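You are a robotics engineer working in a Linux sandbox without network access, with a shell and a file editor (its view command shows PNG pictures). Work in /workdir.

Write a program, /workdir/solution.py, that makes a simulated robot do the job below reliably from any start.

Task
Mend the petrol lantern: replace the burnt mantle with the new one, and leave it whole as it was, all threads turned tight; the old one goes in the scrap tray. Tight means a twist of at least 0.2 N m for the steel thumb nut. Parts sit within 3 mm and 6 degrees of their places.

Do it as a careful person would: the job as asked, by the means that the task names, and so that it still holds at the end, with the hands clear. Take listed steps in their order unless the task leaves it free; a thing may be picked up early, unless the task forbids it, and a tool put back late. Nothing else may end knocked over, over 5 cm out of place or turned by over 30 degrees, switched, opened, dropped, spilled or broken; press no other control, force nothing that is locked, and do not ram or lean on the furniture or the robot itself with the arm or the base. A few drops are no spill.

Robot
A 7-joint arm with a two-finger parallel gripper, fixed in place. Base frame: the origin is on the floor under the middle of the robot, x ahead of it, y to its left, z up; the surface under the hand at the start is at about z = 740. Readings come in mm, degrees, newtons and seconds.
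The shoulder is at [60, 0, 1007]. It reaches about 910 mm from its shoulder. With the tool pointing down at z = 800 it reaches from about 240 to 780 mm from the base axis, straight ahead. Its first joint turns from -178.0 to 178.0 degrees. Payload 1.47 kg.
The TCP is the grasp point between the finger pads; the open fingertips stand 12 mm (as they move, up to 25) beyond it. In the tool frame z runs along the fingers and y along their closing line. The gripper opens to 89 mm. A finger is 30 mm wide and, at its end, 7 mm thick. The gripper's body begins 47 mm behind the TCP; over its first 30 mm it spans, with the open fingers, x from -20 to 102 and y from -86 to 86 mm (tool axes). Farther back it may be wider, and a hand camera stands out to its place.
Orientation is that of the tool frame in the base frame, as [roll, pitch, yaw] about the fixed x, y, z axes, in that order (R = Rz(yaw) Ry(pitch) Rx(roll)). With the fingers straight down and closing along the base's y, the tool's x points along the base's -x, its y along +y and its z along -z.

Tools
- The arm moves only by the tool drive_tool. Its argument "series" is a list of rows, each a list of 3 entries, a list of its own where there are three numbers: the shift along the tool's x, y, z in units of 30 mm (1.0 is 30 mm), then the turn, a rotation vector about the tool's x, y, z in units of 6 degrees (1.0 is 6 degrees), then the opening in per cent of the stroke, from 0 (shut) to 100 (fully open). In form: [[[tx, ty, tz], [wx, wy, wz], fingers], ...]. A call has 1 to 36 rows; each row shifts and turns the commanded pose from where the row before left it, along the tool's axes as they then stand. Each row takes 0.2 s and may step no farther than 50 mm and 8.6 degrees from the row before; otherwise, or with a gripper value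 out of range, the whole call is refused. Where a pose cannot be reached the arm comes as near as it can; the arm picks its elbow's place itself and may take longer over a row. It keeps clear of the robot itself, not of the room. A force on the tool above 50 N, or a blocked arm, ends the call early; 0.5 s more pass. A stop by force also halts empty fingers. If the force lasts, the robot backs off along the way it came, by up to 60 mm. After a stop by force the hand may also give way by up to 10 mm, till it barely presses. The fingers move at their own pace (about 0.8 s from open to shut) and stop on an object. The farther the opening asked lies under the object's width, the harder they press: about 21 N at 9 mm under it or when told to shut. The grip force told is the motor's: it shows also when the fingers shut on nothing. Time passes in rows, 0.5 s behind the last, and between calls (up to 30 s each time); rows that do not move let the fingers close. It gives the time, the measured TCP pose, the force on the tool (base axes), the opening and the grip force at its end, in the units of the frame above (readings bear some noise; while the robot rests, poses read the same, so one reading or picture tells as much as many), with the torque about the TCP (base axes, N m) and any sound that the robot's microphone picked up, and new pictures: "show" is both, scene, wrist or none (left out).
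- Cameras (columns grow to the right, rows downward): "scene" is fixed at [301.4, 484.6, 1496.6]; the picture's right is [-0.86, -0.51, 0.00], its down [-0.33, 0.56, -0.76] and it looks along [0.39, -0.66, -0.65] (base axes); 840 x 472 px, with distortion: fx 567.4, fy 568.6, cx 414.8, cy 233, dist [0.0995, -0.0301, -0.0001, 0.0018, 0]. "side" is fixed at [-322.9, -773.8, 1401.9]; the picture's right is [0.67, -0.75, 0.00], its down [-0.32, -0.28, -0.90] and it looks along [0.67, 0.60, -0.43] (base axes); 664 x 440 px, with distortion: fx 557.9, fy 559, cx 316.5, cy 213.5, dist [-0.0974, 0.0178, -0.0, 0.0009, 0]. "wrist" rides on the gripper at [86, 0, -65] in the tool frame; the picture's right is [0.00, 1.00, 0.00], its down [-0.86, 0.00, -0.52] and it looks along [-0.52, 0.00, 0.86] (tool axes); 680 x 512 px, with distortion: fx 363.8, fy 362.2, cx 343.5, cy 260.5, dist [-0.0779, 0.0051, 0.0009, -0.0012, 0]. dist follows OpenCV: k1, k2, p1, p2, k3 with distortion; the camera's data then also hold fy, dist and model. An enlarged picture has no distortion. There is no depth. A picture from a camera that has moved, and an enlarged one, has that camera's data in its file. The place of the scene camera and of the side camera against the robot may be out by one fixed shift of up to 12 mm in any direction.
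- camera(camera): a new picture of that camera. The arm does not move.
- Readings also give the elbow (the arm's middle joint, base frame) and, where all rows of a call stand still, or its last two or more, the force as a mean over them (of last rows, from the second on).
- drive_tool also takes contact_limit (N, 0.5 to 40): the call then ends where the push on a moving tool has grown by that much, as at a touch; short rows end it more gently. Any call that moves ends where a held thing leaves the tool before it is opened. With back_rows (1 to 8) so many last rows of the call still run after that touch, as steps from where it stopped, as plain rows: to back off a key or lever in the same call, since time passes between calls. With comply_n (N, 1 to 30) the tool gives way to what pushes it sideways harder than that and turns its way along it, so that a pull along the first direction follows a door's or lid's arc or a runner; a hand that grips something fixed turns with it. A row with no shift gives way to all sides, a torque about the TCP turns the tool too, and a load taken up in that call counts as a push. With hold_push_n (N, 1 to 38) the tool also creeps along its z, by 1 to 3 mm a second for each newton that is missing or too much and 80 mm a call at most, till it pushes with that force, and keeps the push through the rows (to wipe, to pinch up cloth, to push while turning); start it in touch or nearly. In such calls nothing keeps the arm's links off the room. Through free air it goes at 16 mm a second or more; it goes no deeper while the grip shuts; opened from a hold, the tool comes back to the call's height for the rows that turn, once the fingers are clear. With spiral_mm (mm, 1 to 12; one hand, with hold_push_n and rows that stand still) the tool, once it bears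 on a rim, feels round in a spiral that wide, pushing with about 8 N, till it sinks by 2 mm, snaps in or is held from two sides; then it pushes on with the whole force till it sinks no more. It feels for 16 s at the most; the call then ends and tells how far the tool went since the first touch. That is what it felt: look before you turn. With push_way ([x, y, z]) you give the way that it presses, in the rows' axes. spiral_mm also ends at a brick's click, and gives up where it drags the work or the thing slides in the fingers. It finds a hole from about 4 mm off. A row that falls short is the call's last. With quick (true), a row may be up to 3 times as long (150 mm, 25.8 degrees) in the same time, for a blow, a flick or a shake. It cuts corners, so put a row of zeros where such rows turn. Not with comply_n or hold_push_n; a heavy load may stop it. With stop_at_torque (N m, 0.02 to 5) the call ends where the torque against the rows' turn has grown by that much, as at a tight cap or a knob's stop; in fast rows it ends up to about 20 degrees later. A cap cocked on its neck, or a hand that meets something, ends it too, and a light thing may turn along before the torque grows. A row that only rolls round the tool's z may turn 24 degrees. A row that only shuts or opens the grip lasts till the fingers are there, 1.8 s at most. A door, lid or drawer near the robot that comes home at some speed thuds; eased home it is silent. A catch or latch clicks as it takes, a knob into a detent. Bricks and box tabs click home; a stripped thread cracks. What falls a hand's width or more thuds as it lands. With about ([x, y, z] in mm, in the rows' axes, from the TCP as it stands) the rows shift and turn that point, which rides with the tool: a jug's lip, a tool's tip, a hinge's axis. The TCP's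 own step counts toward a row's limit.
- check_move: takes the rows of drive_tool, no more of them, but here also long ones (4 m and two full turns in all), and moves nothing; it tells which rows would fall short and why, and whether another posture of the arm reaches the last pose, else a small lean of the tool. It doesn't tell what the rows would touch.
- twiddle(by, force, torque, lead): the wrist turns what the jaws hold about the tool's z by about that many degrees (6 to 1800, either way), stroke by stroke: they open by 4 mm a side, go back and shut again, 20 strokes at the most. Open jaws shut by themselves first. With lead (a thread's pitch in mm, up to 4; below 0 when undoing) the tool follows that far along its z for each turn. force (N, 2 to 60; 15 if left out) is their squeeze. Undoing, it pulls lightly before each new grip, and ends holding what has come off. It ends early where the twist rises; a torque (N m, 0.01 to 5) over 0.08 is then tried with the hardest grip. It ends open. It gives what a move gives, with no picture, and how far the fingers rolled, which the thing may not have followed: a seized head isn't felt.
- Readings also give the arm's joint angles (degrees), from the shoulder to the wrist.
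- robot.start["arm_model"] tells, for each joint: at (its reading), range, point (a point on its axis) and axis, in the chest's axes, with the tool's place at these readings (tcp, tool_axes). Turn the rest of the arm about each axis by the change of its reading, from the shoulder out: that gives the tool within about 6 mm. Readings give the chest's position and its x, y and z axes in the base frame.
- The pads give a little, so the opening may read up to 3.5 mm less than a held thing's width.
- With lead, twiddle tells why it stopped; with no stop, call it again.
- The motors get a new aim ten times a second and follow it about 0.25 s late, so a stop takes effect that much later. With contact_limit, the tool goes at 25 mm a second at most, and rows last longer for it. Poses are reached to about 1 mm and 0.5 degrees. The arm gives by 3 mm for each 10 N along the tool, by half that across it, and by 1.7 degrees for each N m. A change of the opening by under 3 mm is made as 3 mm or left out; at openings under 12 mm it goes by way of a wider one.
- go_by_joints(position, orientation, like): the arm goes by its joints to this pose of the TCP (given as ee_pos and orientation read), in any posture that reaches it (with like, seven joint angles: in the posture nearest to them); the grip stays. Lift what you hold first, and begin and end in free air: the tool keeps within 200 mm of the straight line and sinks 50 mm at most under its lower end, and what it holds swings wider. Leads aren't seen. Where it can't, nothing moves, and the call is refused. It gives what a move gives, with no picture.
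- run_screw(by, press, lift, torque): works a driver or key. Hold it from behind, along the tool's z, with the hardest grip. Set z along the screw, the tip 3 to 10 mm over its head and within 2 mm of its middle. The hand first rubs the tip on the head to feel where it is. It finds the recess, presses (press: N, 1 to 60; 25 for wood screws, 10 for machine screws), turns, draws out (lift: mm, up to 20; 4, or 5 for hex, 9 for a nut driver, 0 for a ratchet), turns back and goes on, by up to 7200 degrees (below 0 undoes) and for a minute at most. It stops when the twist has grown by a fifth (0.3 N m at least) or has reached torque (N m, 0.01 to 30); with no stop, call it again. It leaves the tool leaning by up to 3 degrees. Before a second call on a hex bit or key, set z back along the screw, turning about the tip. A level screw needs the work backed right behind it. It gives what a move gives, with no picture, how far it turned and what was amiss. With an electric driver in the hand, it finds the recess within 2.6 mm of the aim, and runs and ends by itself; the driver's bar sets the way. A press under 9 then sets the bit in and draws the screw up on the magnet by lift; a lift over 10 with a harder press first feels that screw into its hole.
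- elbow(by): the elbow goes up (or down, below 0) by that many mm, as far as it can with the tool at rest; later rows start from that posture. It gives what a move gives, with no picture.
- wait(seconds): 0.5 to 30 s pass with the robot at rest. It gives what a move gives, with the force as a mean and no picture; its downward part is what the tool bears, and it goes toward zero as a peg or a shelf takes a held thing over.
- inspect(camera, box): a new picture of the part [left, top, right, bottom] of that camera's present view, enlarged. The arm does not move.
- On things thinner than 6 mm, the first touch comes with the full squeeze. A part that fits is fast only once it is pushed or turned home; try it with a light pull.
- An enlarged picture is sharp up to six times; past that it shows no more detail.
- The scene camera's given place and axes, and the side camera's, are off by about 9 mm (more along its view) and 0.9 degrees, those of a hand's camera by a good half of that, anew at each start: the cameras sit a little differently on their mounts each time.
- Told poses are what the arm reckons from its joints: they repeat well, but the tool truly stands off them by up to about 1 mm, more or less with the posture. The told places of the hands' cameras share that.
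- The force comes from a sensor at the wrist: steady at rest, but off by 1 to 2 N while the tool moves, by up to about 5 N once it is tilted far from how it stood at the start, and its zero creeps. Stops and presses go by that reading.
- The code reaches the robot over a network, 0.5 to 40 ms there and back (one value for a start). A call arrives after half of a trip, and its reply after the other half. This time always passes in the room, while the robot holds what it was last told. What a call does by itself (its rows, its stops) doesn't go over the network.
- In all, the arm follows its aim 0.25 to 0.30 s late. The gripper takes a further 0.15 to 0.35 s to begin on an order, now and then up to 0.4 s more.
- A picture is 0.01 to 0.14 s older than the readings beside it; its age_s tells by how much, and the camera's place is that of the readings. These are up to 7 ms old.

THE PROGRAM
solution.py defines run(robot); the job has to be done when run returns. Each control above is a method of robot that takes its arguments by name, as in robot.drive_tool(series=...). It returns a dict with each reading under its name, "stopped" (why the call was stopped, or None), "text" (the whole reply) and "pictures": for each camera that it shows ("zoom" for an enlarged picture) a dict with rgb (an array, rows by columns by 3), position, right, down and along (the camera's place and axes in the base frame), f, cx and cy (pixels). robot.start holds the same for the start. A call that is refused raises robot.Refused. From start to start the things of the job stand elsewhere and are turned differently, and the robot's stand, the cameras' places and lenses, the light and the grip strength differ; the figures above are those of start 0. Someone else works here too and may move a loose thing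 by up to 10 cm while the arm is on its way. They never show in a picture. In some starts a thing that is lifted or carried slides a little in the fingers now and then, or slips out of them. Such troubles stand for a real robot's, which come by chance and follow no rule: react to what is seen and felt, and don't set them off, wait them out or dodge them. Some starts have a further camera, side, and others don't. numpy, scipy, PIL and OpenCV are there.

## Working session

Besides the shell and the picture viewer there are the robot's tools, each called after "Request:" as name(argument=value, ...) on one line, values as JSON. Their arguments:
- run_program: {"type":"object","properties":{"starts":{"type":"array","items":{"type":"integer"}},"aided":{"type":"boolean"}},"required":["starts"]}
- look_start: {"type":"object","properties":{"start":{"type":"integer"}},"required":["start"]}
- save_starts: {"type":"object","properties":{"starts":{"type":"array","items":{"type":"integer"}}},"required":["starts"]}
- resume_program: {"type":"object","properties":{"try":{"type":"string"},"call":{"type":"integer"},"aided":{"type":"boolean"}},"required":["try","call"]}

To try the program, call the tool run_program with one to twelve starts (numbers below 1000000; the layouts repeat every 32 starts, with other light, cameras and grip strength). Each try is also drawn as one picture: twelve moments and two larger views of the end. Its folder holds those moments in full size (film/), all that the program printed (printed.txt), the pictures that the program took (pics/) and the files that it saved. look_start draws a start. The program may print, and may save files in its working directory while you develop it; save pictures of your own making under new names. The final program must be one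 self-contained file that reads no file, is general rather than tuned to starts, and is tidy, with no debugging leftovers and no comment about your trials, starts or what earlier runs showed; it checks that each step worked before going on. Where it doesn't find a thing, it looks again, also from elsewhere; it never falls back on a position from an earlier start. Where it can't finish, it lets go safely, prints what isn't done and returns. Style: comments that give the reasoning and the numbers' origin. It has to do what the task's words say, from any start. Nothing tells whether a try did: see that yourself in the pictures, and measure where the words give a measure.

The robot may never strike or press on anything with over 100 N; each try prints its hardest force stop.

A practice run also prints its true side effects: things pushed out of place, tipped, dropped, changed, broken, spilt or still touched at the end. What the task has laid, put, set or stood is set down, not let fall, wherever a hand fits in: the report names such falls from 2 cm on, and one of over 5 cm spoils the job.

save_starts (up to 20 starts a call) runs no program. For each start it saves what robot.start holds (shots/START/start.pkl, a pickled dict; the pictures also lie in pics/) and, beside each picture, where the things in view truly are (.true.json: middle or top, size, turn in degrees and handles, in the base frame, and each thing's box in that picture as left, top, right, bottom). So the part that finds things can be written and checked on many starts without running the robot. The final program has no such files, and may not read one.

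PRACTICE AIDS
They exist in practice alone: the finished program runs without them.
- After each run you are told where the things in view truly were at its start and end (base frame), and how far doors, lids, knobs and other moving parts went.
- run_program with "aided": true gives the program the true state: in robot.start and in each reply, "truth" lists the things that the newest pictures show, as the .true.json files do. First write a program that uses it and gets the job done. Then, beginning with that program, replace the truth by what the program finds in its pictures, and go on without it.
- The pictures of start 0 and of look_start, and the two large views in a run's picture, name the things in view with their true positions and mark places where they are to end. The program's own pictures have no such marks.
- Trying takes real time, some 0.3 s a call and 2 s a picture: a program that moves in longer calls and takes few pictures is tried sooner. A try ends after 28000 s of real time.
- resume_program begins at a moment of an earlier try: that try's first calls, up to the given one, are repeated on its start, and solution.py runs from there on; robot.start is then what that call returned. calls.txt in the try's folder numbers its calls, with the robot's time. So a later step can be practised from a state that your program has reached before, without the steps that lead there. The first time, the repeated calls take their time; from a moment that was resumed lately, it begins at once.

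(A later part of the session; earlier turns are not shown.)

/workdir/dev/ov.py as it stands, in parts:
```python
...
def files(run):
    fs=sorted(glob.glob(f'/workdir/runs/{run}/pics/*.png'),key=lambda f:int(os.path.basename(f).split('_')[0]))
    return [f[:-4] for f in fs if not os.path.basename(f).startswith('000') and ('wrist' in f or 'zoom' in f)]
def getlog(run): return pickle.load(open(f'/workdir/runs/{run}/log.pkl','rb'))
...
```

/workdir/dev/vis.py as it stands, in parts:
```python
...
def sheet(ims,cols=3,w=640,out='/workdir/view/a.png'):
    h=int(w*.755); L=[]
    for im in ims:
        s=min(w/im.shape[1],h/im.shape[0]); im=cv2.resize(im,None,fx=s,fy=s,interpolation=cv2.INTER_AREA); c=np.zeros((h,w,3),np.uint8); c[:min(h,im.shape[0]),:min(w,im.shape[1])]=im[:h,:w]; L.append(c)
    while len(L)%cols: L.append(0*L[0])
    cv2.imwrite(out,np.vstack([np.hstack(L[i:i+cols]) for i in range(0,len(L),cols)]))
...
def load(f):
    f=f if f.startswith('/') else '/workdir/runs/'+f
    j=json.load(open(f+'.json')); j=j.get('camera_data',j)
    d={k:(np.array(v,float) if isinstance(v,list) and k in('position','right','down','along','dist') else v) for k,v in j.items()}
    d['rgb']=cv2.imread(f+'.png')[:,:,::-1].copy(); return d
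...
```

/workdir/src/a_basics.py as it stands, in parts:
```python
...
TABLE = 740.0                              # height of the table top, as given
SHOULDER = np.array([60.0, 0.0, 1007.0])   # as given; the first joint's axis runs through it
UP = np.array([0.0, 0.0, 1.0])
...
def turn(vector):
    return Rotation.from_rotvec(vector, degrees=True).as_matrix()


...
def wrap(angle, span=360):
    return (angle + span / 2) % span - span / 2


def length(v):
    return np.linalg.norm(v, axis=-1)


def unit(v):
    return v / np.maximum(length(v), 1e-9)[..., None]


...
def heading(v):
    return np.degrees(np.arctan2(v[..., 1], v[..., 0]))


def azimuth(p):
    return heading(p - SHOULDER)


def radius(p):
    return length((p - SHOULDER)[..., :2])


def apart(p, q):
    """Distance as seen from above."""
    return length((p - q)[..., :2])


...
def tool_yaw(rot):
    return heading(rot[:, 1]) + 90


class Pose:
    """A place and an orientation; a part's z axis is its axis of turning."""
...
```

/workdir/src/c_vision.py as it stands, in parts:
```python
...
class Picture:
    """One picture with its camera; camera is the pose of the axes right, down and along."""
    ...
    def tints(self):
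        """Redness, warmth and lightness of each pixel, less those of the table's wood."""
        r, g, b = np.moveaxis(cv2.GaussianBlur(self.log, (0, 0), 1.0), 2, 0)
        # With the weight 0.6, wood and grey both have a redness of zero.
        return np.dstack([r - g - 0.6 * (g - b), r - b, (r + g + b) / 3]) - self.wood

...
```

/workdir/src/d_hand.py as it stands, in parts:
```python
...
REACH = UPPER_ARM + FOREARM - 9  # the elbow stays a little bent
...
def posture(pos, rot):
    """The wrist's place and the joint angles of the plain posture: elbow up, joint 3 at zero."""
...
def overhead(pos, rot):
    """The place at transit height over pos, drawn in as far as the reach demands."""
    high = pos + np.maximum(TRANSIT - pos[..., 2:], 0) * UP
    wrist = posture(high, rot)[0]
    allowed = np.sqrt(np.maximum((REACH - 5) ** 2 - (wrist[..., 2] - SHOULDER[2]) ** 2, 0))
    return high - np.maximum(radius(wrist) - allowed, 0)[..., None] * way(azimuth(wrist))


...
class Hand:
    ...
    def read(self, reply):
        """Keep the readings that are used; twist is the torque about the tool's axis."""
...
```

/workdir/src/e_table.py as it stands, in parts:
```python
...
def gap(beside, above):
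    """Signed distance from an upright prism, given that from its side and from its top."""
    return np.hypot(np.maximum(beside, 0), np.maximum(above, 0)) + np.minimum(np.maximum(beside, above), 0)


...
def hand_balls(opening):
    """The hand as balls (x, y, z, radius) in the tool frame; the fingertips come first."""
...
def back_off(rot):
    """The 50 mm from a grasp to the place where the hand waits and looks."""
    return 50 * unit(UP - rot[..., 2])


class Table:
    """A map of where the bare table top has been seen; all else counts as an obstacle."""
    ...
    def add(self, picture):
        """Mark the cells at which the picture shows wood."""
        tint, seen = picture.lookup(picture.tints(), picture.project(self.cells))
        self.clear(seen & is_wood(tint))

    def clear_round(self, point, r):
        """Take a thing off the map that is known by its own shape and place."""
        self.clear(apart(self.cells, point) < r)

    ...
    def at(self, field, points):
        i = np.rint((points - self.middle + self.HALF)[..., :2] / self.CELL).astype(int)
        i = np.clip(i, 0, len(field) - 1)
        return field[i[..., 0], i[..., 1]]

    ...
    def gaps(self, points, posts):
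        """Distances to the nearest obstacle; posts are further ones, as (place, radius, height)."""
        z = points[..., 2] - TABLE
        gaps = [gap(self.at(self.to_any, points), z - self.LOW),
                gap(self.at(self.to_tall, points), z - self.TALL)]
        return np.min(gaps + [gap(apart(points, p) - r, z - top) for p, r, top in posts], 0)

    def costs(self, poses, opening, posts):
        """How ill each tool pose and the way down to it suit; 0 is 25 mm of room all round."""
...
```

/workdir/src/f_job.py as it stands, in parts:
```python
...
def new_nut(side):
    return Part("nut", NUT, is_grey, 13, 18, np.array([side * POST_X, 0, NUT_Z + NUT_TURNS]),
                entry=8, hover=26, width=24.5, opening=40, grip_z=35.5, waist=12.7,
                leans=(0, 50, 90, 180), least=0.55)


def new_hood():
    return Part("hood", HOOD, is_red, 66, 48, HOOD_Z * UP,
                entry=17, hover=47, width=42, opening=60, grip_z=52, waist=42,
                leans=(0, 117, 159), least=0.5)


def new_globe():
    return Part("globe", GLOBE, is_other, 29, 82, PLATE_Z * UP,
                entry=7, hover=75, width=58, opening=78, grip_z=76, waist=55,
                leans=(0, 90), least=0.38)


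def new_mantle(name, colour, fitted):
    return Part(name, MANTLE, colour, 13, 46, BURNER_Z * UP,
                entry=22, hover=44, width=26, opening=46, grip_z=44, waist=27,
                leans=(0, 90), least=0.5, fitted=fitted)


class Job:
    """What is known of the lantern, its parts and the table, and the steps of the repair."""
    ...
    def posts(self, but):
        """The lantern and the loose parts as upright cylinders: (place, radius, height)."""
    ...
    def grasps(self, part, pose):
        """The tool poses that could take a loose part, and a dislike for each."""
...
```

```bash
cd /workdir && grep -E "CHOOSE new" runs/019_start14/trace.txt | cut -c1-130 | head -4; cat > dev/t17.py <<'E'
import sys; sys.argv=sys.argv[:1]
exec(open('/workdir/dev/t14.py').read())
# rebuild the map of an unaided run from its overview pictures
def rebuild(run,lantern,yaw):
    j=Job.__new__(Job)
    j.nuts, j.hood, j.globe = [new_nut(-1), new_nut(1)], new_hood(), new_globe()
    j.burnt = new_mantle("burnt mantle", is_dark, fitted=True); j.mantle = new_mantle("new mantle", is_white, fitted=False)
    j.parts=j.nuts+[j.hood,j.globe,j.burnt,j.mantle]; j.lantern=Pose([*lantern,TABLE],turn(yaw*UP))
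    fs=files(run); ps=[Picture(load(f)) for f in fs[:5]]
    wood=np.median([p.tints()[::4,::4] for p in ps[1:4]],(0,1,2)); j.table=Table(j.lantern.pos)
    for p in ps+[Picture(load(fs[10]))]: p.wood=wood; j.table.add(p)
    j.table.clear_round(j.lantern.pos,100)
    for p in j.parts: p.fitted=False
    return j
def why(j,part,p):
    T=j.table; pos,rot=p.pos[None],p.rot[None]; balls=hand_balls(part.opening); radii=np.r_[balls[:,3],60,55,55]
    wait=pos+back_off(rot); top=overhead(wait,rot); out=[]
    for k,here in enumerate([pos]+[wait+(top-wait)*s for s in (0,.25,.5,.75)]):
        wrist,q=posture(here,rot); fa=[wrist+unit(SHOULDER-wrist)*s for s in (0,70,140)]
        c=np.concatenate([here[:,None]+np.einsum('nij,bj->nbi',rot,balls[:,:3]),np.stack(fa,1)],1); g=T.gaps(c,j.posts(part)); g[:,4:]=np.minimum(g[:,4:],c[:,4:,2]-TABLE+15); r=(g-radii)[0]
        if k==0: r[:6]+=14
        if r.min()<-2: out.append(f's{k} ball{r.argmin()} {r.min():.0f}')
        if length(wrist-SHOULDER)[0]>REACH: out.append(f's{k} reach +{length(wrist-SHOULDER)[0]-REACH:.0f}')
        if abs(q[0,5]-40)>110 or abs(q[0,6])>148: out.append(f's{k} joints {q[0,5]:.0f} {q[0,6]:.0f}')
    return out
if __name__=='__main__':
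    j=rebuild('030_start1486',(401,-533),50); m=j.mantle
    log=getlog('019_start14'); e=[e for e in log if e[0]=='fit' and e[2]=='MANTLE' and e[4]>.5][0]; m.pose=Pose(*e[5]); print(m.middle,m.pose.lean,heading(m.pose.rot[:,2]),'bearing',azimuth(m.middle),radius(m.middle))
    j.table.clear_round(m.middle,28)
    poses,d=j.grasps(m,m.pose); c=j.table.costs(poses,m.opening,j.posts(m))+d; print('finite',np.isfinite(c).sum(),c.min())
    rows=[(len(w),wrap(tool_yaw(p.rot)-azimuth(p.pos)),np.degrees(np.arcsin(p.rot[2,0])),w) for p in poses[::3] for w in [why(j,m,p)]]
    for r in sorted(rows,key=lambda r:r[0])[:10]: print('rel %.0f tilt %.0f'%r[1:3],r[3])
    im=np.dstack([j.table.bare*200,(j.table.to_tall==0)*120,(j.table.to_wide==0)*200]).astype(np.uint8); i=((m.middle-j.table.middle+700)/5).astype(int); cv2.circle(im,(i[1],i[0]),3,(255,255,255),-1)
    sheet([im[::-1,::-1].copy(),load(files('030_start1486')[10])['rgb'][:,:,::-1]],2,800)
E
python3 dev/t17.py
```

```text
 371.6 CHOOSE new mantle 22.9 of it dislike 9.2 [ 433.65 -763.36  770.89] rel 25 tilt 48 take_from_table<put_on
 391.0 CHOOSE new mantle 32.7 of it dislike 20.1 [ 333.68 -247.55  770.7 ] rel 83 tilt 48 park<put_on
 406.9 CHOOSE new mantle 7.1 of it dislike 0.0 [ 350.27 -235.14  769.75] rel -100 tilt 60 take_from_table<put_on
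 428.1 CHOOSE new mantle 2.5 of it dislike 1.5 [ 384.52 -267.76  778.74] rel 121 tilt 30 park<put_on
[ 437.36 -766.37  752.99] 89.99999999999999 -39.13777596140306 bearing -63.78466045405724 854.2395864950836
finite 0 inf
rel 25 tilt 60 ['s0 ball16 -12']
rel 39 tilt 60 ['s0 reach +10']
rel 11 tilt 48 ['s0 ball16 -25', 's1 ball16 -4']
rel 11 tilt 60 ['s0 ball7 -4', 's0 reach +4']
rel 25 tilt 40 ['s0 ball16 -9', 's0 reach +14']
rel 39 tilt 48 ['s0 reach +21', 's1 reach +3']
rel 11 tilt 40 ['s0 ball16 -34', 's0 reach +4', 's1 ball16 -23']
rel 25 tilt 48 ['s0 ball16 -17', 's0 reach +2', 's1 ball16 -5']
rel 39 tilt 40 ['s0 reach +33', 's1 reach +17', 's2 reach +2']
rel 11 tilt 30 ['s0 ball16 -28', 's0 reach +28', 's1 ball16 -3', 's1 reach +13']
```

View /workdir/view/a.png

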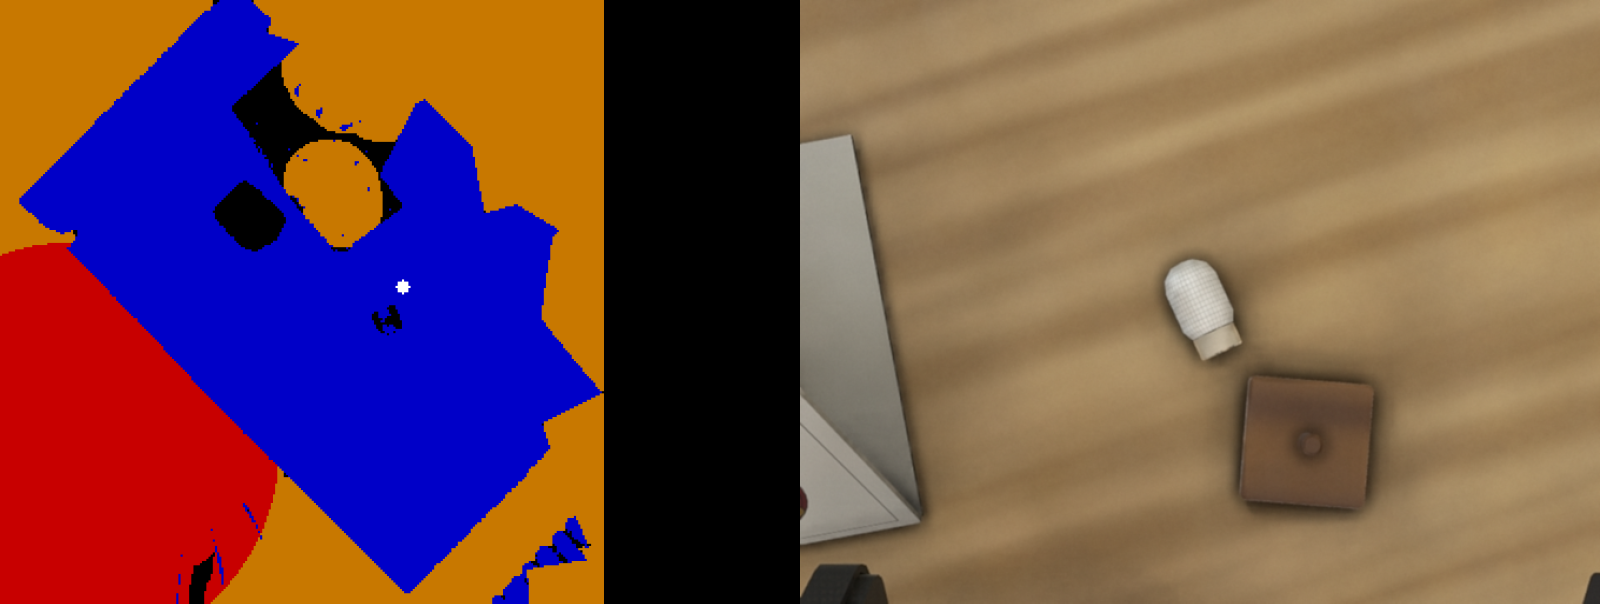

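```bash
cd /workdir && python3 - <<'E'
import sys
__name__='x'
exec(open('/workdir/dev/t17.py').read())
j=rebuild('030_start1486',(401,-533),50); m=j.mantle
log=getlog('019_start14'); e=[e for e in log if e[0]=='fit' and e[2]=='MANTLE' and e[4]>.5][0]; m.pose=Pose(*e[5]); j.table.clear_round(m.middle,28)
poses,d=j.grasps(m,m.pose)
for p in poses[::3]:
    rel,tilt=wrap(tool_yaw(p.rot)-azimuth(p.pos)),np.degrees(np.arcsin(p.rot[2,0]))
    if abs(rel-25)<3 and tilt>35:
        w,q=posture(p.pos,p.rot); print(round(rel),round(tilt),'wrist',w.round(),q.round(),'len',length(w-SHOULDER).round())
        print('  ',[(r,t,round(float(gap(apart(w,c)-r,w[2]-TABLE-t)))) for c,r,t in j.posts(m)], j.table.at(j.table.to_tall,w))
print(len(hand_balls(46)))
E
awk '$1>371 && $1<392' runs/019_start14/trace.txt | grep " / " | cut -c1-150 | head -8; python3 - <<'E'
import pickle,glob
d=pickle.load(open('/workdir/shots/14/start.pkl','rb')); print(d['arm_model'])
E
```

```text
25 40 wrist [ 315. -596.  927.] [-67.  87.   0.  23.  29.  37. -46.] len 654.0
   [(76, 95, 97), (60, 105, 94), (34, 112, 104), (11, 119, 117), (6, 141, 111), (6, 210, 51), (6, 210, 153)] 216.969
25 48 wrist [ 318. -580.  912.] [-66.  79.   0.  39.  51.  25. -67.] len 642.0
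   [(76, 95, 80), (60, 105, 76), (34, 112, 86), (11, 119, 100), (6, 141, 95), (6, 210, 43), (6, 210, 141)] 220.90698
25 60 wrist [ 313. -567.  892.] [-66.  76.   0.  50. -84. -23.  69.] len 632.0
   [(76, 95, 60), (60, 105, 58), (34, 112, 73), (11, 119, 90), (6, 141, 89), (6, 210, 48), (6, 210, 137)] 227.87598
16
 371.6 move<set_down 5  596.9 -401.5 837.8 / -180.0 0.3 40.6 F -0.1 -0.2 -0.1 M -0.02 w 46.4 q7 -71   
 373.6 move<rise 7  575.9 -387.2 1040.2 / 179.9 0.3 40.6 F -0.3 -0.1 0.3 M -0.01 w 46.4 q7 -73   
 374.3 grip<take_from_table 1  576.0 -387.2 1039.7 / -180.0 0.3 40.6 F 0.0 -0.2 0.0 M -0.01 w 46.4 q7 -73   
 378.4 move<travel 18  417.0 -750.5 1038.1 / -179.6 -47.9 -39.6 F -0.1 -0.3 0.2 M 0.03 w 46.4 q7 -43   
 380.5 move<travel 7  418.4 -751.0 816.8 / 179.8 -47.9 -39.0 F -0.3 0.2 0.2 M -0.01 w 46.4 q7 -58   
 382.3 move<settle 3  418.2 -753.3 817.0 / 179.8 -47.9 -39.0 F -0.4 0.0 0.6 M 0.02 w 46.4 q7 -58   
 385.3 move<take_from_table 12 [4] 432.6 -768.1 772.3 / 179.6 -48.0 -39.0 F -0.2 0.1 0.3 M 0.01 w 46.4 q7 -55    | lantern (401, -534, 843) y-129 t0
 386.7 move<settle 3  435.3 -764.2 769.6 / -179.7 -47.9 -39.0 F -0.1 -0.3 0.0 M 0.03 w 46.4 q7 -56    | lantern (402, -535, 843) y-128 t0
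{'at': [-80.27, -4.63, 0.03, 95.87, 0.0, 88.75, 99.73], 'range': [[-175.0, 175.0], [-116.0, 118.0], [-175.0, 175.0], [-3.0, 181.0], [-175.0, 175.0], [-95.0, 178.0], [-175.0, 175.0]], 'point': [[60.0, 0.0, 0.0], [60.0, 0.0, 0.0], [56.0, 23.3, 292.0], [64.9, -28.3, 296.3], [123.2, -367.4, 366.3], [123.2, -367.4, 366.3], [136.1, -442.3, 269.3]], 'axis': [[0.0, 0.0, 1.0], [0.9856, 0.169, 0.0], [-0.0136, 0.0795, 0.9967], [0.9855, 0.1695, 0.0], [0.1695, -0.9853, -0.0217], [0.9855, 0.1695, -0.0001], [-0.0001, 0.0, -1.0]], 'slides': [False, False, False, False, False, False, False], 'tcp': [136.1, -442.3, 119.5], 'tool_axes': [[-1.0, -0.0004, 0.0001], [-0.0004, 1.0, 0.0], [-0.0001, 0.0, -1.0]]}
```

```bash
cd /workdir; ls; cmp solution.py dev/final_029.py && echo same; wc -l src/*.py; cat dev/t17.py
```

```text
dev
layouts.txt
pics
runs
shots
solution.py
src
start0
view
same
  119 src/a_basics.py
  108 src/b_shapes.py
  243 src/c_vision.py
  190 src/d_hand.py
  102 src/e_table.py
  922 src/f_job.py
 1684 total
import sys; sys.argv=sys.argv[:1]
exec(open('/workdir/dev/t14.py').read())
# rebuild the map of an unaided run from its overview pictures
def rebuild(run,lantern,yaw):
    j=Job.__new__(Job)
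    j.nuts, j.hood, j.globe = [new_nut(-1), new_nut(1)], new_hood(), new_globe()
    j.burnt = new_mantle("burnt mantle", is_dark, fitted=True); j.mantle = new_mantle("new mantle", is_white, fitted=False)
    j.parts=j.nuts+[j.hood,j.globe,j.burnt,j.mantle]; j.lantern=Pose([*lantern,TABLE],turn(yaw*UP))
    fs=files(run); ps=[Picture(load(f)) for f in fs[:5]]
    wood=np.median([p.tints()[::4,::4] for p in ps[1:4]],(0,1,2)); j.table=Table(j.lantern.pos)
    for p in ps+[Picture(load(fs[10]))]: p.wood=wood; j.table.add(p)
    j.table.clear_round(j.lantern.pos,100)
    for p in j.parts: p.fitted=False
    return j
def why(j,part,p):
    T=j.table; pos,rot=p.pos[None],p.rot[None]; balls=hand_balls(part.opening); radii=np.r_[balls[:,3],60,55,55]
    wait=pos+back_off(rot); top=overhead(wait,rot); out=[]
    for k,here in enumerate([pos]+[wait+(top-wait)*s for s in (0,.25,.5,.75)]):
        wrist,q=posture(here,rot); fa=[wrist+unit(SHOULDER-wrist)*s for s in (0,70,140)]
        c=np.concatenate([here[:,None]+np.einsum('nij,bj->nbi',rot,balls[:,:3]),np.stack(fa,1)],1); g=T.gaps(c,j.posts(part)); g[:,4:]=np.minimum(g[:,4:],c[:,4:,2]-TABLE+15); r=(g-radii)[0]
        if k==0: r[:6]+=14
        if r.min()<-2: out.append(f's{k} ball{r.argmin()} {r.min():.0f}')
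        if length(wrist-SHOULDER)[0]>REACH: out.append(f's{k} reach +{length(wrist-SHOULDER)[0]-REACH:.0f}')
        if abs(q[0,5]-40)>110 or abs(q[0,6])>148: out.append(f's{k} joints {q[0,5]:.0f} {q[0,6]:.0f}')
    return out
if __name__=='__main__':
    j=rebuild('030_start1486',(401,-533),50); m=j.mantle
    log=getlog('019_start14'); e=[e for e in log if e[0]=='fit' and e[2]=='MANTLE' and e[4]>.5][0]; m.pose=Pose(*e[5]); print(m.middle,m.pose.lean,heading(m.pose.rot[:,2]),'bearing',azimuth(m.middle),radius(m.middle))
    j.table.clear_round(m.middle,28)
    poses,d=j.grasps(m,m.pose); c=j.table.costs(poses,m.opening,j.posts(m))+d; print('finite',np.isfinite(c).sum(),c.min())
    rows=[(len(w),wrap(tool_yaw(p.rot)-azimuth(p.pos)),np.degrees(np.arcsin(p.rot[2,0])),w) for p in poses[::3] for w in [why(j,m,p)]]
    for r in sorted(rows,key=lambda r:r[0])[:10]: print('rel %.0f tilt %.0f'%r[1:3],r[3])
    im=np.dstack([j.table.bare*200,(j.table.to_tall==0)*120,(j.table.to_wide==0)*200]).astype(np.uint8); i=((m.middle-j.table.middle+700)/5).astype(int); cv2.circle(im,(i[1],i[0]),3,(255,255,255),-1)
    sheet([im[::-1,::-1].copy(),load(files('030_start1486')[10])['rgb'][:,:,::-1]],2,800)
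```

```bash
cd /workdir; cat src/e_table.py
```

```text
# ---------------------------------------------------------------- room on the table

def gap(beside, above):
    """Signed distance from an upright prism, given that from its side and from its top."""
    return np.hypot(np.maximum(beside, 0), np.maximum(above, 0)) + np.minimum(np.maximum(beside, above), 0)


FINGERTIP = box((-15, 15), [0], [25])  # its two corners in the tool frame


def hand_balls(opening):
    """The hand as balls (x, y, z, radius) in the tool frame; the fingertips come first."""
    y = opening / 2
    tips = [(x, s * (y + 4), 19, 6) for x in (-10, 10) for s in (-1, 1)]
    pairs = [(0, y + 7, -3, 14), (0, y + 22, -35, 22), (0, 28, -85, 40), (84, 20, -68, 24)]
    middle = [(45, 0, -72, 25), (0, 0, -140, 45), (0, 0, -195, 45), (0, 0, -247, 55)]
    return np.array(tips + [(x, s * y, z, r) for x, y, z, r in pairs for s in (-1, 1)] + middle, float)


def back_off(rot):
    """The 50 mm from a grasp to the place where the hand waits and looks."""
    return 50 * unit(UP - rot[..., 2])


class Table:
    """A map of where the bare table top has been seen; all else counts as an obstacle."""

    CELL, HALF = 5, 700
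    LOW, TALL = 32, 265  # the heights of the mantle's block and of the leaflet

    def __init__(self, middle):
        ticks = np.arange(-self.HALF, self.HALF + 1, self.CELL)
        self.middle = at_height(middle, TABLE)
        self.cells = self.middle + box(ticks, ticks, [0]).reshape(len(ticks), len(ticks), 3)
        self.bare = np.zeros(self.cells.shape[:2], bool)

    def add(self, picture):
        """Mark the cells at which the picture shows wood."""
        tint, seen = picture.lookup(picture.tints(), picture.project(self.cells))
        self.clear(seen & is_wood(tint))

    def clear_round(self, point, r):
        """Take a thing off the map that is known by its own shape and place."""
        self.clear(apart(self.cells, point) < r)

    def clear(self, cells):
        """Mark the cells as bare, and renew each cell's distances to the obstacles."""
        def distance(mask):
            return self.CELL * cv2.distanceTransform((~mask).astype(np.uint8), cv2.DIST_L2, 5)

        self.bare |= cells
        blocked = distance(distance(self.bare) > 7) < 8  # without specks of grain
        # What is over 140 wide is not the tray or the block, but the leaflet or the table's end.
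        # The leaflet stands behind the work; the table's near edge lies within 480 of the robot.
        wide = blocked & (distance(distance(~blocked) > 70) < 100)
        self.to_any, self.to_wide = distance(blocked), distance(wide)
        self.to_tall = distance(wide & (radius(self.cells) > 480))

    def at(self, field, points):
        i = np.rint((points - self.middle + self.HALF)[..., :2] / self.CELL).astype(int)
        i = np.clip(i, 0, len(field) - 1)
        return field[i[..., 0], i[..., 1]]

    def places(self, around, near, far, margin):
        """Places between near and far from around, at least margin from leaflet and table's end."""
        places = disc(around, far)
        return places[(apart(places, around) > near) & (self.at(self.to_wide, places) > margin)]

    def gaps(self, points, posts):
        """Distances to the nearest obstacle; posts are further ones, as (place, radius, height)."""
        z = points[..., 2] - TABLE
        gaps = [gap(self.at(self.to_any, points), z - self.LOW),
                gap(self.at(self.to_tall, points), z - self.TALL)]
        return np.min(gaps + [gap(apart(points, p) - r, z - top) for p, r, top in posts], 0)

    def costs(self, poses, opening, posts):
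        """How ill each tool pose and the way down to it suit; 0 is 25 mm of room all round."""
        pos, rot = np.array([p.pos for p in poses]), np.array([p.rot for p in poses])
        balls = hand_balls(opening)
        radii = np.r_[balls[:, 3], 60, 55, 55]
        wait = pos + back_off(rot)
        top = overhead(wait, rot)
        rooms, far = [], False
        for here in [pos] + [wait + (top - wait) * s for s in (0, 0.25, 0.5, 0.75)]:
            wrist, joints = posture(here, rot)
            forearm = [wrist + unit(SHOULDER - wrist) * s for s in (0, 70, 140)]
            centres = np.concatenate([here[:, None] + np.einsum("nij,bj->nbi", rot, balls[:, :3]),
                                      np.stack(forearm, 1)], 1)
            gaps = self.gaps(centres, posts)
            gaps[:, 4:] = np.minimum(gaps[:, 4:], centres[:, 4:, 2] - TABLE + 15)
            rooms.append(gaps - radii)
            far = far | (length(wrist - SHOULDER) > REACH) | (radius(wrist) < 200)
            # The wrist's joints are to stay 25 and more off their stops.
            far = far | (np.abs(joints[:, 5] - 40) > 110) | (np.abs(joints[:, 6]) > 148)
        room = np.min(rooms, 0)
        ill = (np.maximum(25 - room, 0) ** 2 / 100 + 2 * np.maximum(-room, 0)).sum(1)
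        # The last stretch ends at a touch, so there the fingers may try a gap that the coarse map
        # does not show. Nothing else may meet anything.
        rooms[0][:, :6] += 14
        return np.where(far | (np.min(rooms, (0, 2)) < -2), np.inf, ill)
```

```bash
cd /workdir; sed -n 1,330p src/f_job.py
```

```text
# ---------------------------------------------------------------- the job

@dataclass(eq=False)
class Part:
    """A loose part of the lantern and how it is handled."""
    name: str
    shape: Shape
    colour: object
    radius: float
    height: float
    seat: np.ndarray    # its place on the lantern
    entry: float        # the height over the seat at which it can first touch
    hover: float        # the height over the seat for the last look
    width: float        # between the shut jaws
    opening: float      # of the jaws that go round it
    grip_z: float       # the TCP's height over its foot
    waist: float        # where along its axis it is taken when it is not upright
    leans: tuple        # the angles of its axis from upright at which it can rest on the table
    least: float        # the share of its edges that fits even in a poor view
    fitted: bool = True
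    perched: bool = False  # fallen onto the lantern, where it may rest in any pose
    pose: Pose = None      # where it was last seen
    held: Pose = None      # its pose in the tool frame
    failures: tuple = ()   # the grasps that have failed since it was last held
    twist: float = 0.0     # N m, with which a nut has been tightened

    @property
    def middle(self):
        return self.middle_at(self.pose)

    def shape_at(self, pose):
        return TIPPED_HOOD if self.shape is HOOD and pose.lean > 90 else self.shape

    def middle_at(self, pose):
        return pose.apply(self.height / 2 * UP)

    def about(self, middle, rot):
        return Pose(middle - self.height / 2 * rot[:, 2], rot)

    def resting(self, place, rot):
        """Its pose on the table with that orientation and with its middle over the place."""
        r, z = self.shape.bodies[0][1].T
        middle = np.max(r * length(rot[:2, 2]) - (z - self.height / 2) * rot[2, 2])
        return self.about(at_height(place, TABLE + middle), rot)


FIT = 0.4      # the share of its edges at which a shape counts as found
NUT_TURNS = 6  # a nut's thread begins that many turns of 1 mm over its seat
SWEEP = 145    # a stroke turns the last joint from this angle to its opposite; its stops are at 175
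CIRCLING = 32  # the opening between strokes; any wider, and the fingers would brush the hood's cap
TIGHT = 0.2    # N m, as the task asks


# The fingertips stand 25 beyond the TCP. The grips put them 10 over a nut's foot, where they
# clear the hood as they circle; 12 under the rim of the hood's cap; and about 25 under the tops
# of globe and mantle. The openings leave 8 to 10 a side. The leans follow from the profiles.
def new_nut(side):
    return Part("nut", NUT, is_grey, 13, 18, np.array([side * POST_X, 0, NUT_Z + NUT_TURNS]),
                entry=8, hover=26, width=24.5, opening=40, grip_z=35.5, waist=12.7,
                leans=(0, 50, 90, 180), least=0.55)


def new_hood():
    return Part("hood", HOOD, is_red, 66, 48, HOOD_Z * UP,
                entry=17, hover=47, width=42, opening=60, grip_z=52, waist=42,
                leans=(0, 117, 159), least=0.5)


def new_globe():
    return Part("globe", GLOBE, is_other, 29, 82, PLATE_Z * UP,
                entry=7, hover=75, width=58, opening=78, grip_z=76, waist=55,
                leans=(0, 90), least=0.38)


def new_mantle(name, colour, fitted):
    return Part(name, MANTLE, colour, 13, 46, BURNER_Z * UP,
                entry=22, hover=44, width=26, opening=46, grip_z=44, waist=27,
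                leans=(0, 90), least=0.5, fitted=fitted)


class Job:
    """What is known of the lantern, its parts and the table, and the steps of the repair."""

    def __init__(self, robot):
        self.robot, self.hand = robot, Hand(robot)
        self.nuts, self.hood, self.globe = [new_nut(-1), new_nut(1)], new_hood(), new_globe()
        self.burnt = new_mantle("burnt mantle", is_dark, fitted=True)
        self.mantle = new_mantle("new mantle", is_white, fitted=False)
        self.parts = self.nuts + [self.hood, self.globe, self.burnt, self.mantle]
        self.lantern = self.table = self.tray = None
        self.views, self.sightings = [], []
        self.carried, self.spun = np.zeros(3), 0.0  # how far the lantern has been taken from its place

    # ------------------------------------------------------------ looking about

    def look_down_on(self, point, half, z=TRANSIT):
        """A picture from over the point; a tilt of 31 makes the camera look straight down."""
        point = polar(max(radius(point), 300), azimuth(point), point[2])
        rot = tool(azimuth(point), np.clip((radius(point) - 350) / 5, 0, 31))
        self.hand.travel(Pose(overhead(at_height(point, z), rot), rot))
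        return self.hand.look(point, half) if half else self.hand.look()

    def overview(self, around):
        """Five views from 440 over the table, each with the tool's pose."""
        views = []
        for offset in (36, 18, 0, -18, -36):
            bearing = azimuth(around) + offset
            goal = Pose(polar(np.clip(radius(around), 480, 620), bearing, 1180), tool(bearing, 31))
            self.hand.travel(goal)
            views.append((self.hand.look(), self.hand.pose))
        self.hand.wood = np.median([p.tints()[::4, ::4] + p.wood for p, _ in views[1:4]], (0, 1, 2))
        for picture, _ in views:
            picture.wood = self.hand.wood
        return views

    def survey(self):
        """Find the lantern, correct the camera by it, and map the table round it."""
        ahead = polar(550, azimuth(self.hand.pose.pos), TABLE)
        first = [Picture(data) for data in self.robot.start["pictures"].values()]
        guesses = find_colours(first, LANTERN_COLOURS, disc(ahead, 750), 0.1)[:2]
        for guess in guesses + [polar(550, azimuth(ahead) + a, TABLE) for a in (0, 50, -50)]:
            views = self.overview(guess)
            found = find_colours([p for p, _ in views], LANTERN_COLOURS, disc(guess, 500), 0.15)
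            if found and apart(found[0], guess) > 120:
                views = self.overview(found[0])
            if found and self.find_lantern(found[0]):
                break
        else:
            raise Trouble("the lantern is not to be seen")
        self.calibrate()
        self.table = Table(self.lantern.pos)
        for picture, pose in views:
            picture.camera = pose @ self.hand.mount
            self.table.add(picture)
        self.table.clear_round(self.lantern.pos, 100)
        self.views = [p for p, _ in views]

    def lantern_now(self):
        return lantern_shape(self.hood.fitted, [side for side, n in zip((-1, 1), self.nuts) if n.fitted],
                             self.burnt.fitted or self.mantle.fitted)

    def find_lantern(self, near):
        """Look for the lantern from above, whichever way it is turned."""
        picture = self.look_down_on(at_height(near, TABLE + NUT_Z), 130, z=1130)
        before = self.lantern.yaw if self.lantern else azimuth(near) + 90
        poses = [Pose(near, turn((before + a) * UP)) for a in range(-90, 90, 5)]
        share, pose = match(picture, self.lantern_now(), poses, grid(32, 2.5), 2.5, (5, 5, 8, 0, 0, 3))
        if share >= 0.6 * FIT:
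            self.lantern = Pose(at_height(pose.pos, TABLE), pose.rot)
        return share >= 0.6 * FIT

    def calibrate(self):
        """The camera sits up to 10 mm off its told place. Seen from four sides the nuts show where."""
        hand, shape, views = self.hand, self.lantern_now(), []
        bearing = azimuth(self.lantern.pos)
        skew = wrap(self.lantern.yaw + 90 - bearing, 180)
        for twist, z in ((-150, 1045), (-30, 1080), (30, 1040), (150, 1070)):
            rot = tool(bearing + np.clip(skew + twist, -150, 150))
            place = overhead(at_height(self.lantern.pos, z) - 20 * rot[:, 0], rot)
            hand.travel(Pose(at_height(place, z), rot))
            views.append((hand.look(self.lantern.apply(NUT_Z * UP), 110), hand.pose))
        for reach, heights in ((25, (-8, 0, 8)), (4, (0,))):
            self.sightings = []
            for picture, pose in views:
                picture.camera = pose @ hand.mount
                poses = [self.lantern.shifted(z * UP) for z in heights]
                seen = match(picture, shape, poses, grid(reach, 2), 2, (5, 5, 8, 0, 0, 2))[1]
                for side, nut in zip((-1, 1), self.nuts):
                    self.sight_nut(side, picture, pose, seen.apply(at_height(nut.seat, NUT_Z)))
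            places = self.adjust_mount()
            line = places[1] - places[-1]
            self.lantern = Pose(at_height(places[-1] + line / 2, TABLE), turn(heading(line) * UP))

    def sight_nut(self, key, picture, pose, near):
        """Note the ray to a nut's top; sightings with the same key are of the same place."""
        share, nut = match(picture, NUT, [Pose(near)], grid(3, 0.7), 0.7, (5, 5, 5, 0, 0, 0))
        if share >= FIT:
            self.sightings.append((key, pose, picture.camera.inverse().apply(nut.apply(18 * UP))))

    def adjust_mount(self):
        """The camera's place on the hand at which all rays to the same nut meet on its top."""
        hand, top = self.hand, TABLE + NUT_Z + 18
        keys = sorted({key for key, _, _ in self.sightings})
        if min(sum(key == side for key, _, _ in self.sightings) for side in (-1, 1)) < 2:
            raise Trouble("the nuts are not to be seen")

        def unpack(x):
            mount = Pose(hand.told_mount.pos + x[:3], turn(x[3:6]) @ hand.told_mount.rot)
            return mount, {key: at_height(p, top) for key, p in zip(keys, x[6:].reshape(-1, 2))}

        def misses(x):
            # Each miss is divided by what is to be expected: 0.15 for a ray, and the given
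            # 5 mm and 0.5 degrees for the camera.
            mount, places = unpack(x)
            rays = []
            for key, pose, seen in self.sightings:
                p = (pose @ mount).inverse().apply(places[key])
                rays += list(p[:2] - seen[:2] * p[2] / seen[2])
            spacing = apart(places[1], places[-1]) - 2 * POST_X
            return np.r_[np.array(rays) / 0.15, spacing / 0.05, x[:3] / 5, x[3:6] / 0.5]

        first = {key: (pose @ hand.mount).apply(seen)[:2] for key, pose, seen in self.sightings}
        x = np.r_[np.zeros(6), np.ravel([first[key] for key in keys])]
        for loss in ("linear", "soft_l1"):
            x = least_squares(misses, x, loss=loss, f_scale=2).x
        hand.mount, places = unpack(x)
        return places

    def sight_lantern(self, picture):
        """Correct the lantern's pose from a close view. False if it is not where it was."""
        freedom = (1, 1, 0.3, 0, 0, 1)
        share, pose = match(picture, self.lantern_now(), [self.lantern], grid(5, 1), 1, freedom)
        if share >= 0.75 * FIT:
            self.lantern = Pose(at_height(pose.pos, TABLE), pose.rot)
        return share >= 0.75 * FIT

    def seek_lantern(self):
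        """The lantern has been moved, or the view was bad: look for it afresh."""
        last = self.lantern.pos
        pictures = [self.look_down_on(last, None, z=1150)]
        pattern = LANTERN_COLOURS if self.hood.fitted else LANTERN_COLOURS[1:]
        places = find_colours(pictures, pattern, disc(last, 200), 0.1) + [last]
        if not any(self.find_lantern(place) for place in places):
            raise Trouble("the lantern is no longer to be seen")

    def fit_on_table(self, picture, part, last, reach):
        """The best score and pose within reach of the last, in any way in which the part can rest."""
        middle, scale = part.middle_at(last), picture.scale(last.pos)
        coloured = part.colour(picture.tints()).astype(np.uint8)
        coloured = cv2.dilate(coloured, np.ones((int(20 * scale) | 1,) * 2))
        for other in self.loose(part):
            picture.covered |= picture.beyond(other.shape, other.pose) < 3
        best, yaw = (0, last), heading(last.rot[:, 2]) + 90 if last.lean > 45 else last.yaw
        for lean in sorted(part.leans, key=lambda lean: abs(lean - last.lean)):
            if lean % 180:  # the globe is the same at both ends, so half a turn covers it
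                spins = range(-84, 91, 12) if part is self.globe else range(0, 360, 12)
            else:
                spins = range(-90, 90, 6) if part is self.hood else [0]
            poses = [part.resting(middle, turn((yaw + a) * UP) @ turn([lean, 0, 0])) for a in spins]
            step = max(1.0, 2.5 / scale, min(part.radius, 29) / 12 if lean else 0)
            shifts = grid(reach, step)
            middles = part.middle_at(poses[0]) + shifts
            hit, seen = picture.lookup(coloured, picture.project(middles))
            keep = seen & (hit > 0) & (apart(middles, self.lantern.pos) > 70)
            if part.pose:  # the leaflet shows the parts too; by now the map tells where it stands
                keep &= self.table.at(self.table.to_wide, middles) > 0
            if keep.any() and best[0] < part.least + 0.5:
                freedom = (3, 3, 0.3, *[0.9 * bool(lean % 90)] * 2, 5 * (len(poses) > 1))
                share, pose = match(picture, part.shape_at(poses[0]), poses, shifts[keep], step, freedom)
                score = share + 0.4 * picture.contrast(part.shape_at(pose), pose)
                if score > best[0] + 0.08:  # another way of resting has to fit clearly better
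                    best = score, pose
        return best

    def fit_perched(self, picture, part, poses, reach):
        """The best score and pose near these, free in all directions."""
        frame, step = picture.camera.rot, min(part.radius, 29) / 12
        shifts = grid(reach, step, frame[:, 0], frame[:, 1])
        share, pose = match(picture, part.shape, poses, shifts, step, (4, 4, 6, 6, 6, 6), frame)
        return share + 0.2, pose  # in place of the contrast, which the lantern's colours spoil

    def sight(self, part, reach):
        """Look for the part within reach of its last pose. False if it is not seen."""
        picture = self.hand.look(part.middle, part.radius + reach + 22)
        score, pose = (self.fit_perched(picture, part, [part.pose], reach) if part.perched
                       else self.fit_on_table(picture, part, part.pose, reach))
        if score >= part.least:
            part.pose = pose
        return score >= part.least

    def perches(self, part):
        """Groups of poses in which a part may have stayed on the lantern, and how far off it may be."""
        seat = self.lantern @ Pose(part.seat)
        spins = range(-24, 25, 8) if part is self.hood else [0]
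        for lean in range(0, 91 if part.shape in (GLOBE, MANTLE) else 31, 15):
            rots = [turn(lean * way(a)) @ turn(spin * UP) @ seat.rot for spin in spins
                    for a in np.arange(0, 360, 360 / (1 + int(24 * np.sin(np.radians(lean)))))]
            poses = [part.about(part.middle_at(seat) + z * UP, rot) for z in (-10, 10) for rot in rots]
            yield poses, 45 if part.shape in (GLOBE, MANTLE) else 20
        # The hood can also hang by one ear, swung any way, with the hole jammed at a lean of 33.
        for nut, quarter in itertools.product(self.nuts * (part is self.hood), range(0, 360, 90)):
            rots = [turn((quarter + a) * UP) @ turn(33 * way(b))
                    for a in range(0, 90, 6) for b in (45, 90, 135)]
            hole = self.lantern.apply(at_height(nut.seat, NUT_Z))
            yield [Pose(hole + POST_X * rot[:, 0], rot) for rot in rots], 6

    def finds_on_lantern(self, part):
        """The best fit of each group from above, made exact and scored with a view from aside."""
        middle, half = self.lantern.apply(part.seat + part.height / 2 * UP), 75 + 1.5 * part.radius
        above = self.look_down_on(middle, half)
        self.hand.travel(Pose(at_height(middle, TABLE + 300), self.tool_at_lantern(part)))
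        aside, finds = self.hand.look(middle, half), []
        for poses, far in self.perches(part):
            scores = []
            for picture, reach in ((above, far), (aside, 15), (above, 4), (aside, 4)):
                score, pose = self.fit_perched(picture, part, poses, reach)
                scores, poses = scores + [score], [pose]
            finds.append((np.mean(scores[-2:]), pose, True))
        yield from sorted(finds, key=lambda find: -find[0])

    def finds_on_table(self, part, places):
        """What looks like the part from over these places, scored in an enlarged picture."""
        for place in places:
            if 250 < radius(place) < 950:
                picture = self.look_down_on(place, 170)
                self.table.add(picture)
                picture.cover(self.lantern.apply(np.vstack([ring(74, 0), ring(74, 70), ring(62, 112)])))
                for _ in range(3):
                    score, pose = self.fit_on_table(picture, part, Pose(place), 170)
                    if score < part.least + 0.1:
                        break
                    enlarged = self.hand.look(part.middle_at(pose), part.radius + 45)
                    score, pose = self.fit_on_table(enlarged, part, pose, 10)
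                    # A part that has fallen or been moved lies where the table used to be bare.
                    doubtful = bool(part.pose and self.table.at(self.table.to_any, pose.pos) == 0)
                    yield score - 0.15 * doubtful, pose, False
                    picture.cover(part.middle_at(pose) + ring(15, 0))

    def places_to_search(self, part, last):
        """Its last place, those that are no longer bare, and rings round it and round the lantern."""
        yield last
        views = [picture for picture, _ in self.overview(self.lantern.pos)]
        places = self.table.places(self.lantern.pos, 100, 680, 0)
        known = [(other.middle, other.radius + 20, 99) for other in self.loose(part)]
        places = places[self.table.gaps(places, known) > 5]
        yield from find_colours(views, [(ring(6, 8, 6), is_other)], places, 0.6)
        yield from last + ring(170, 0, 6)
        yield from self.lantern.pos + ring(260, 0, 8)
```

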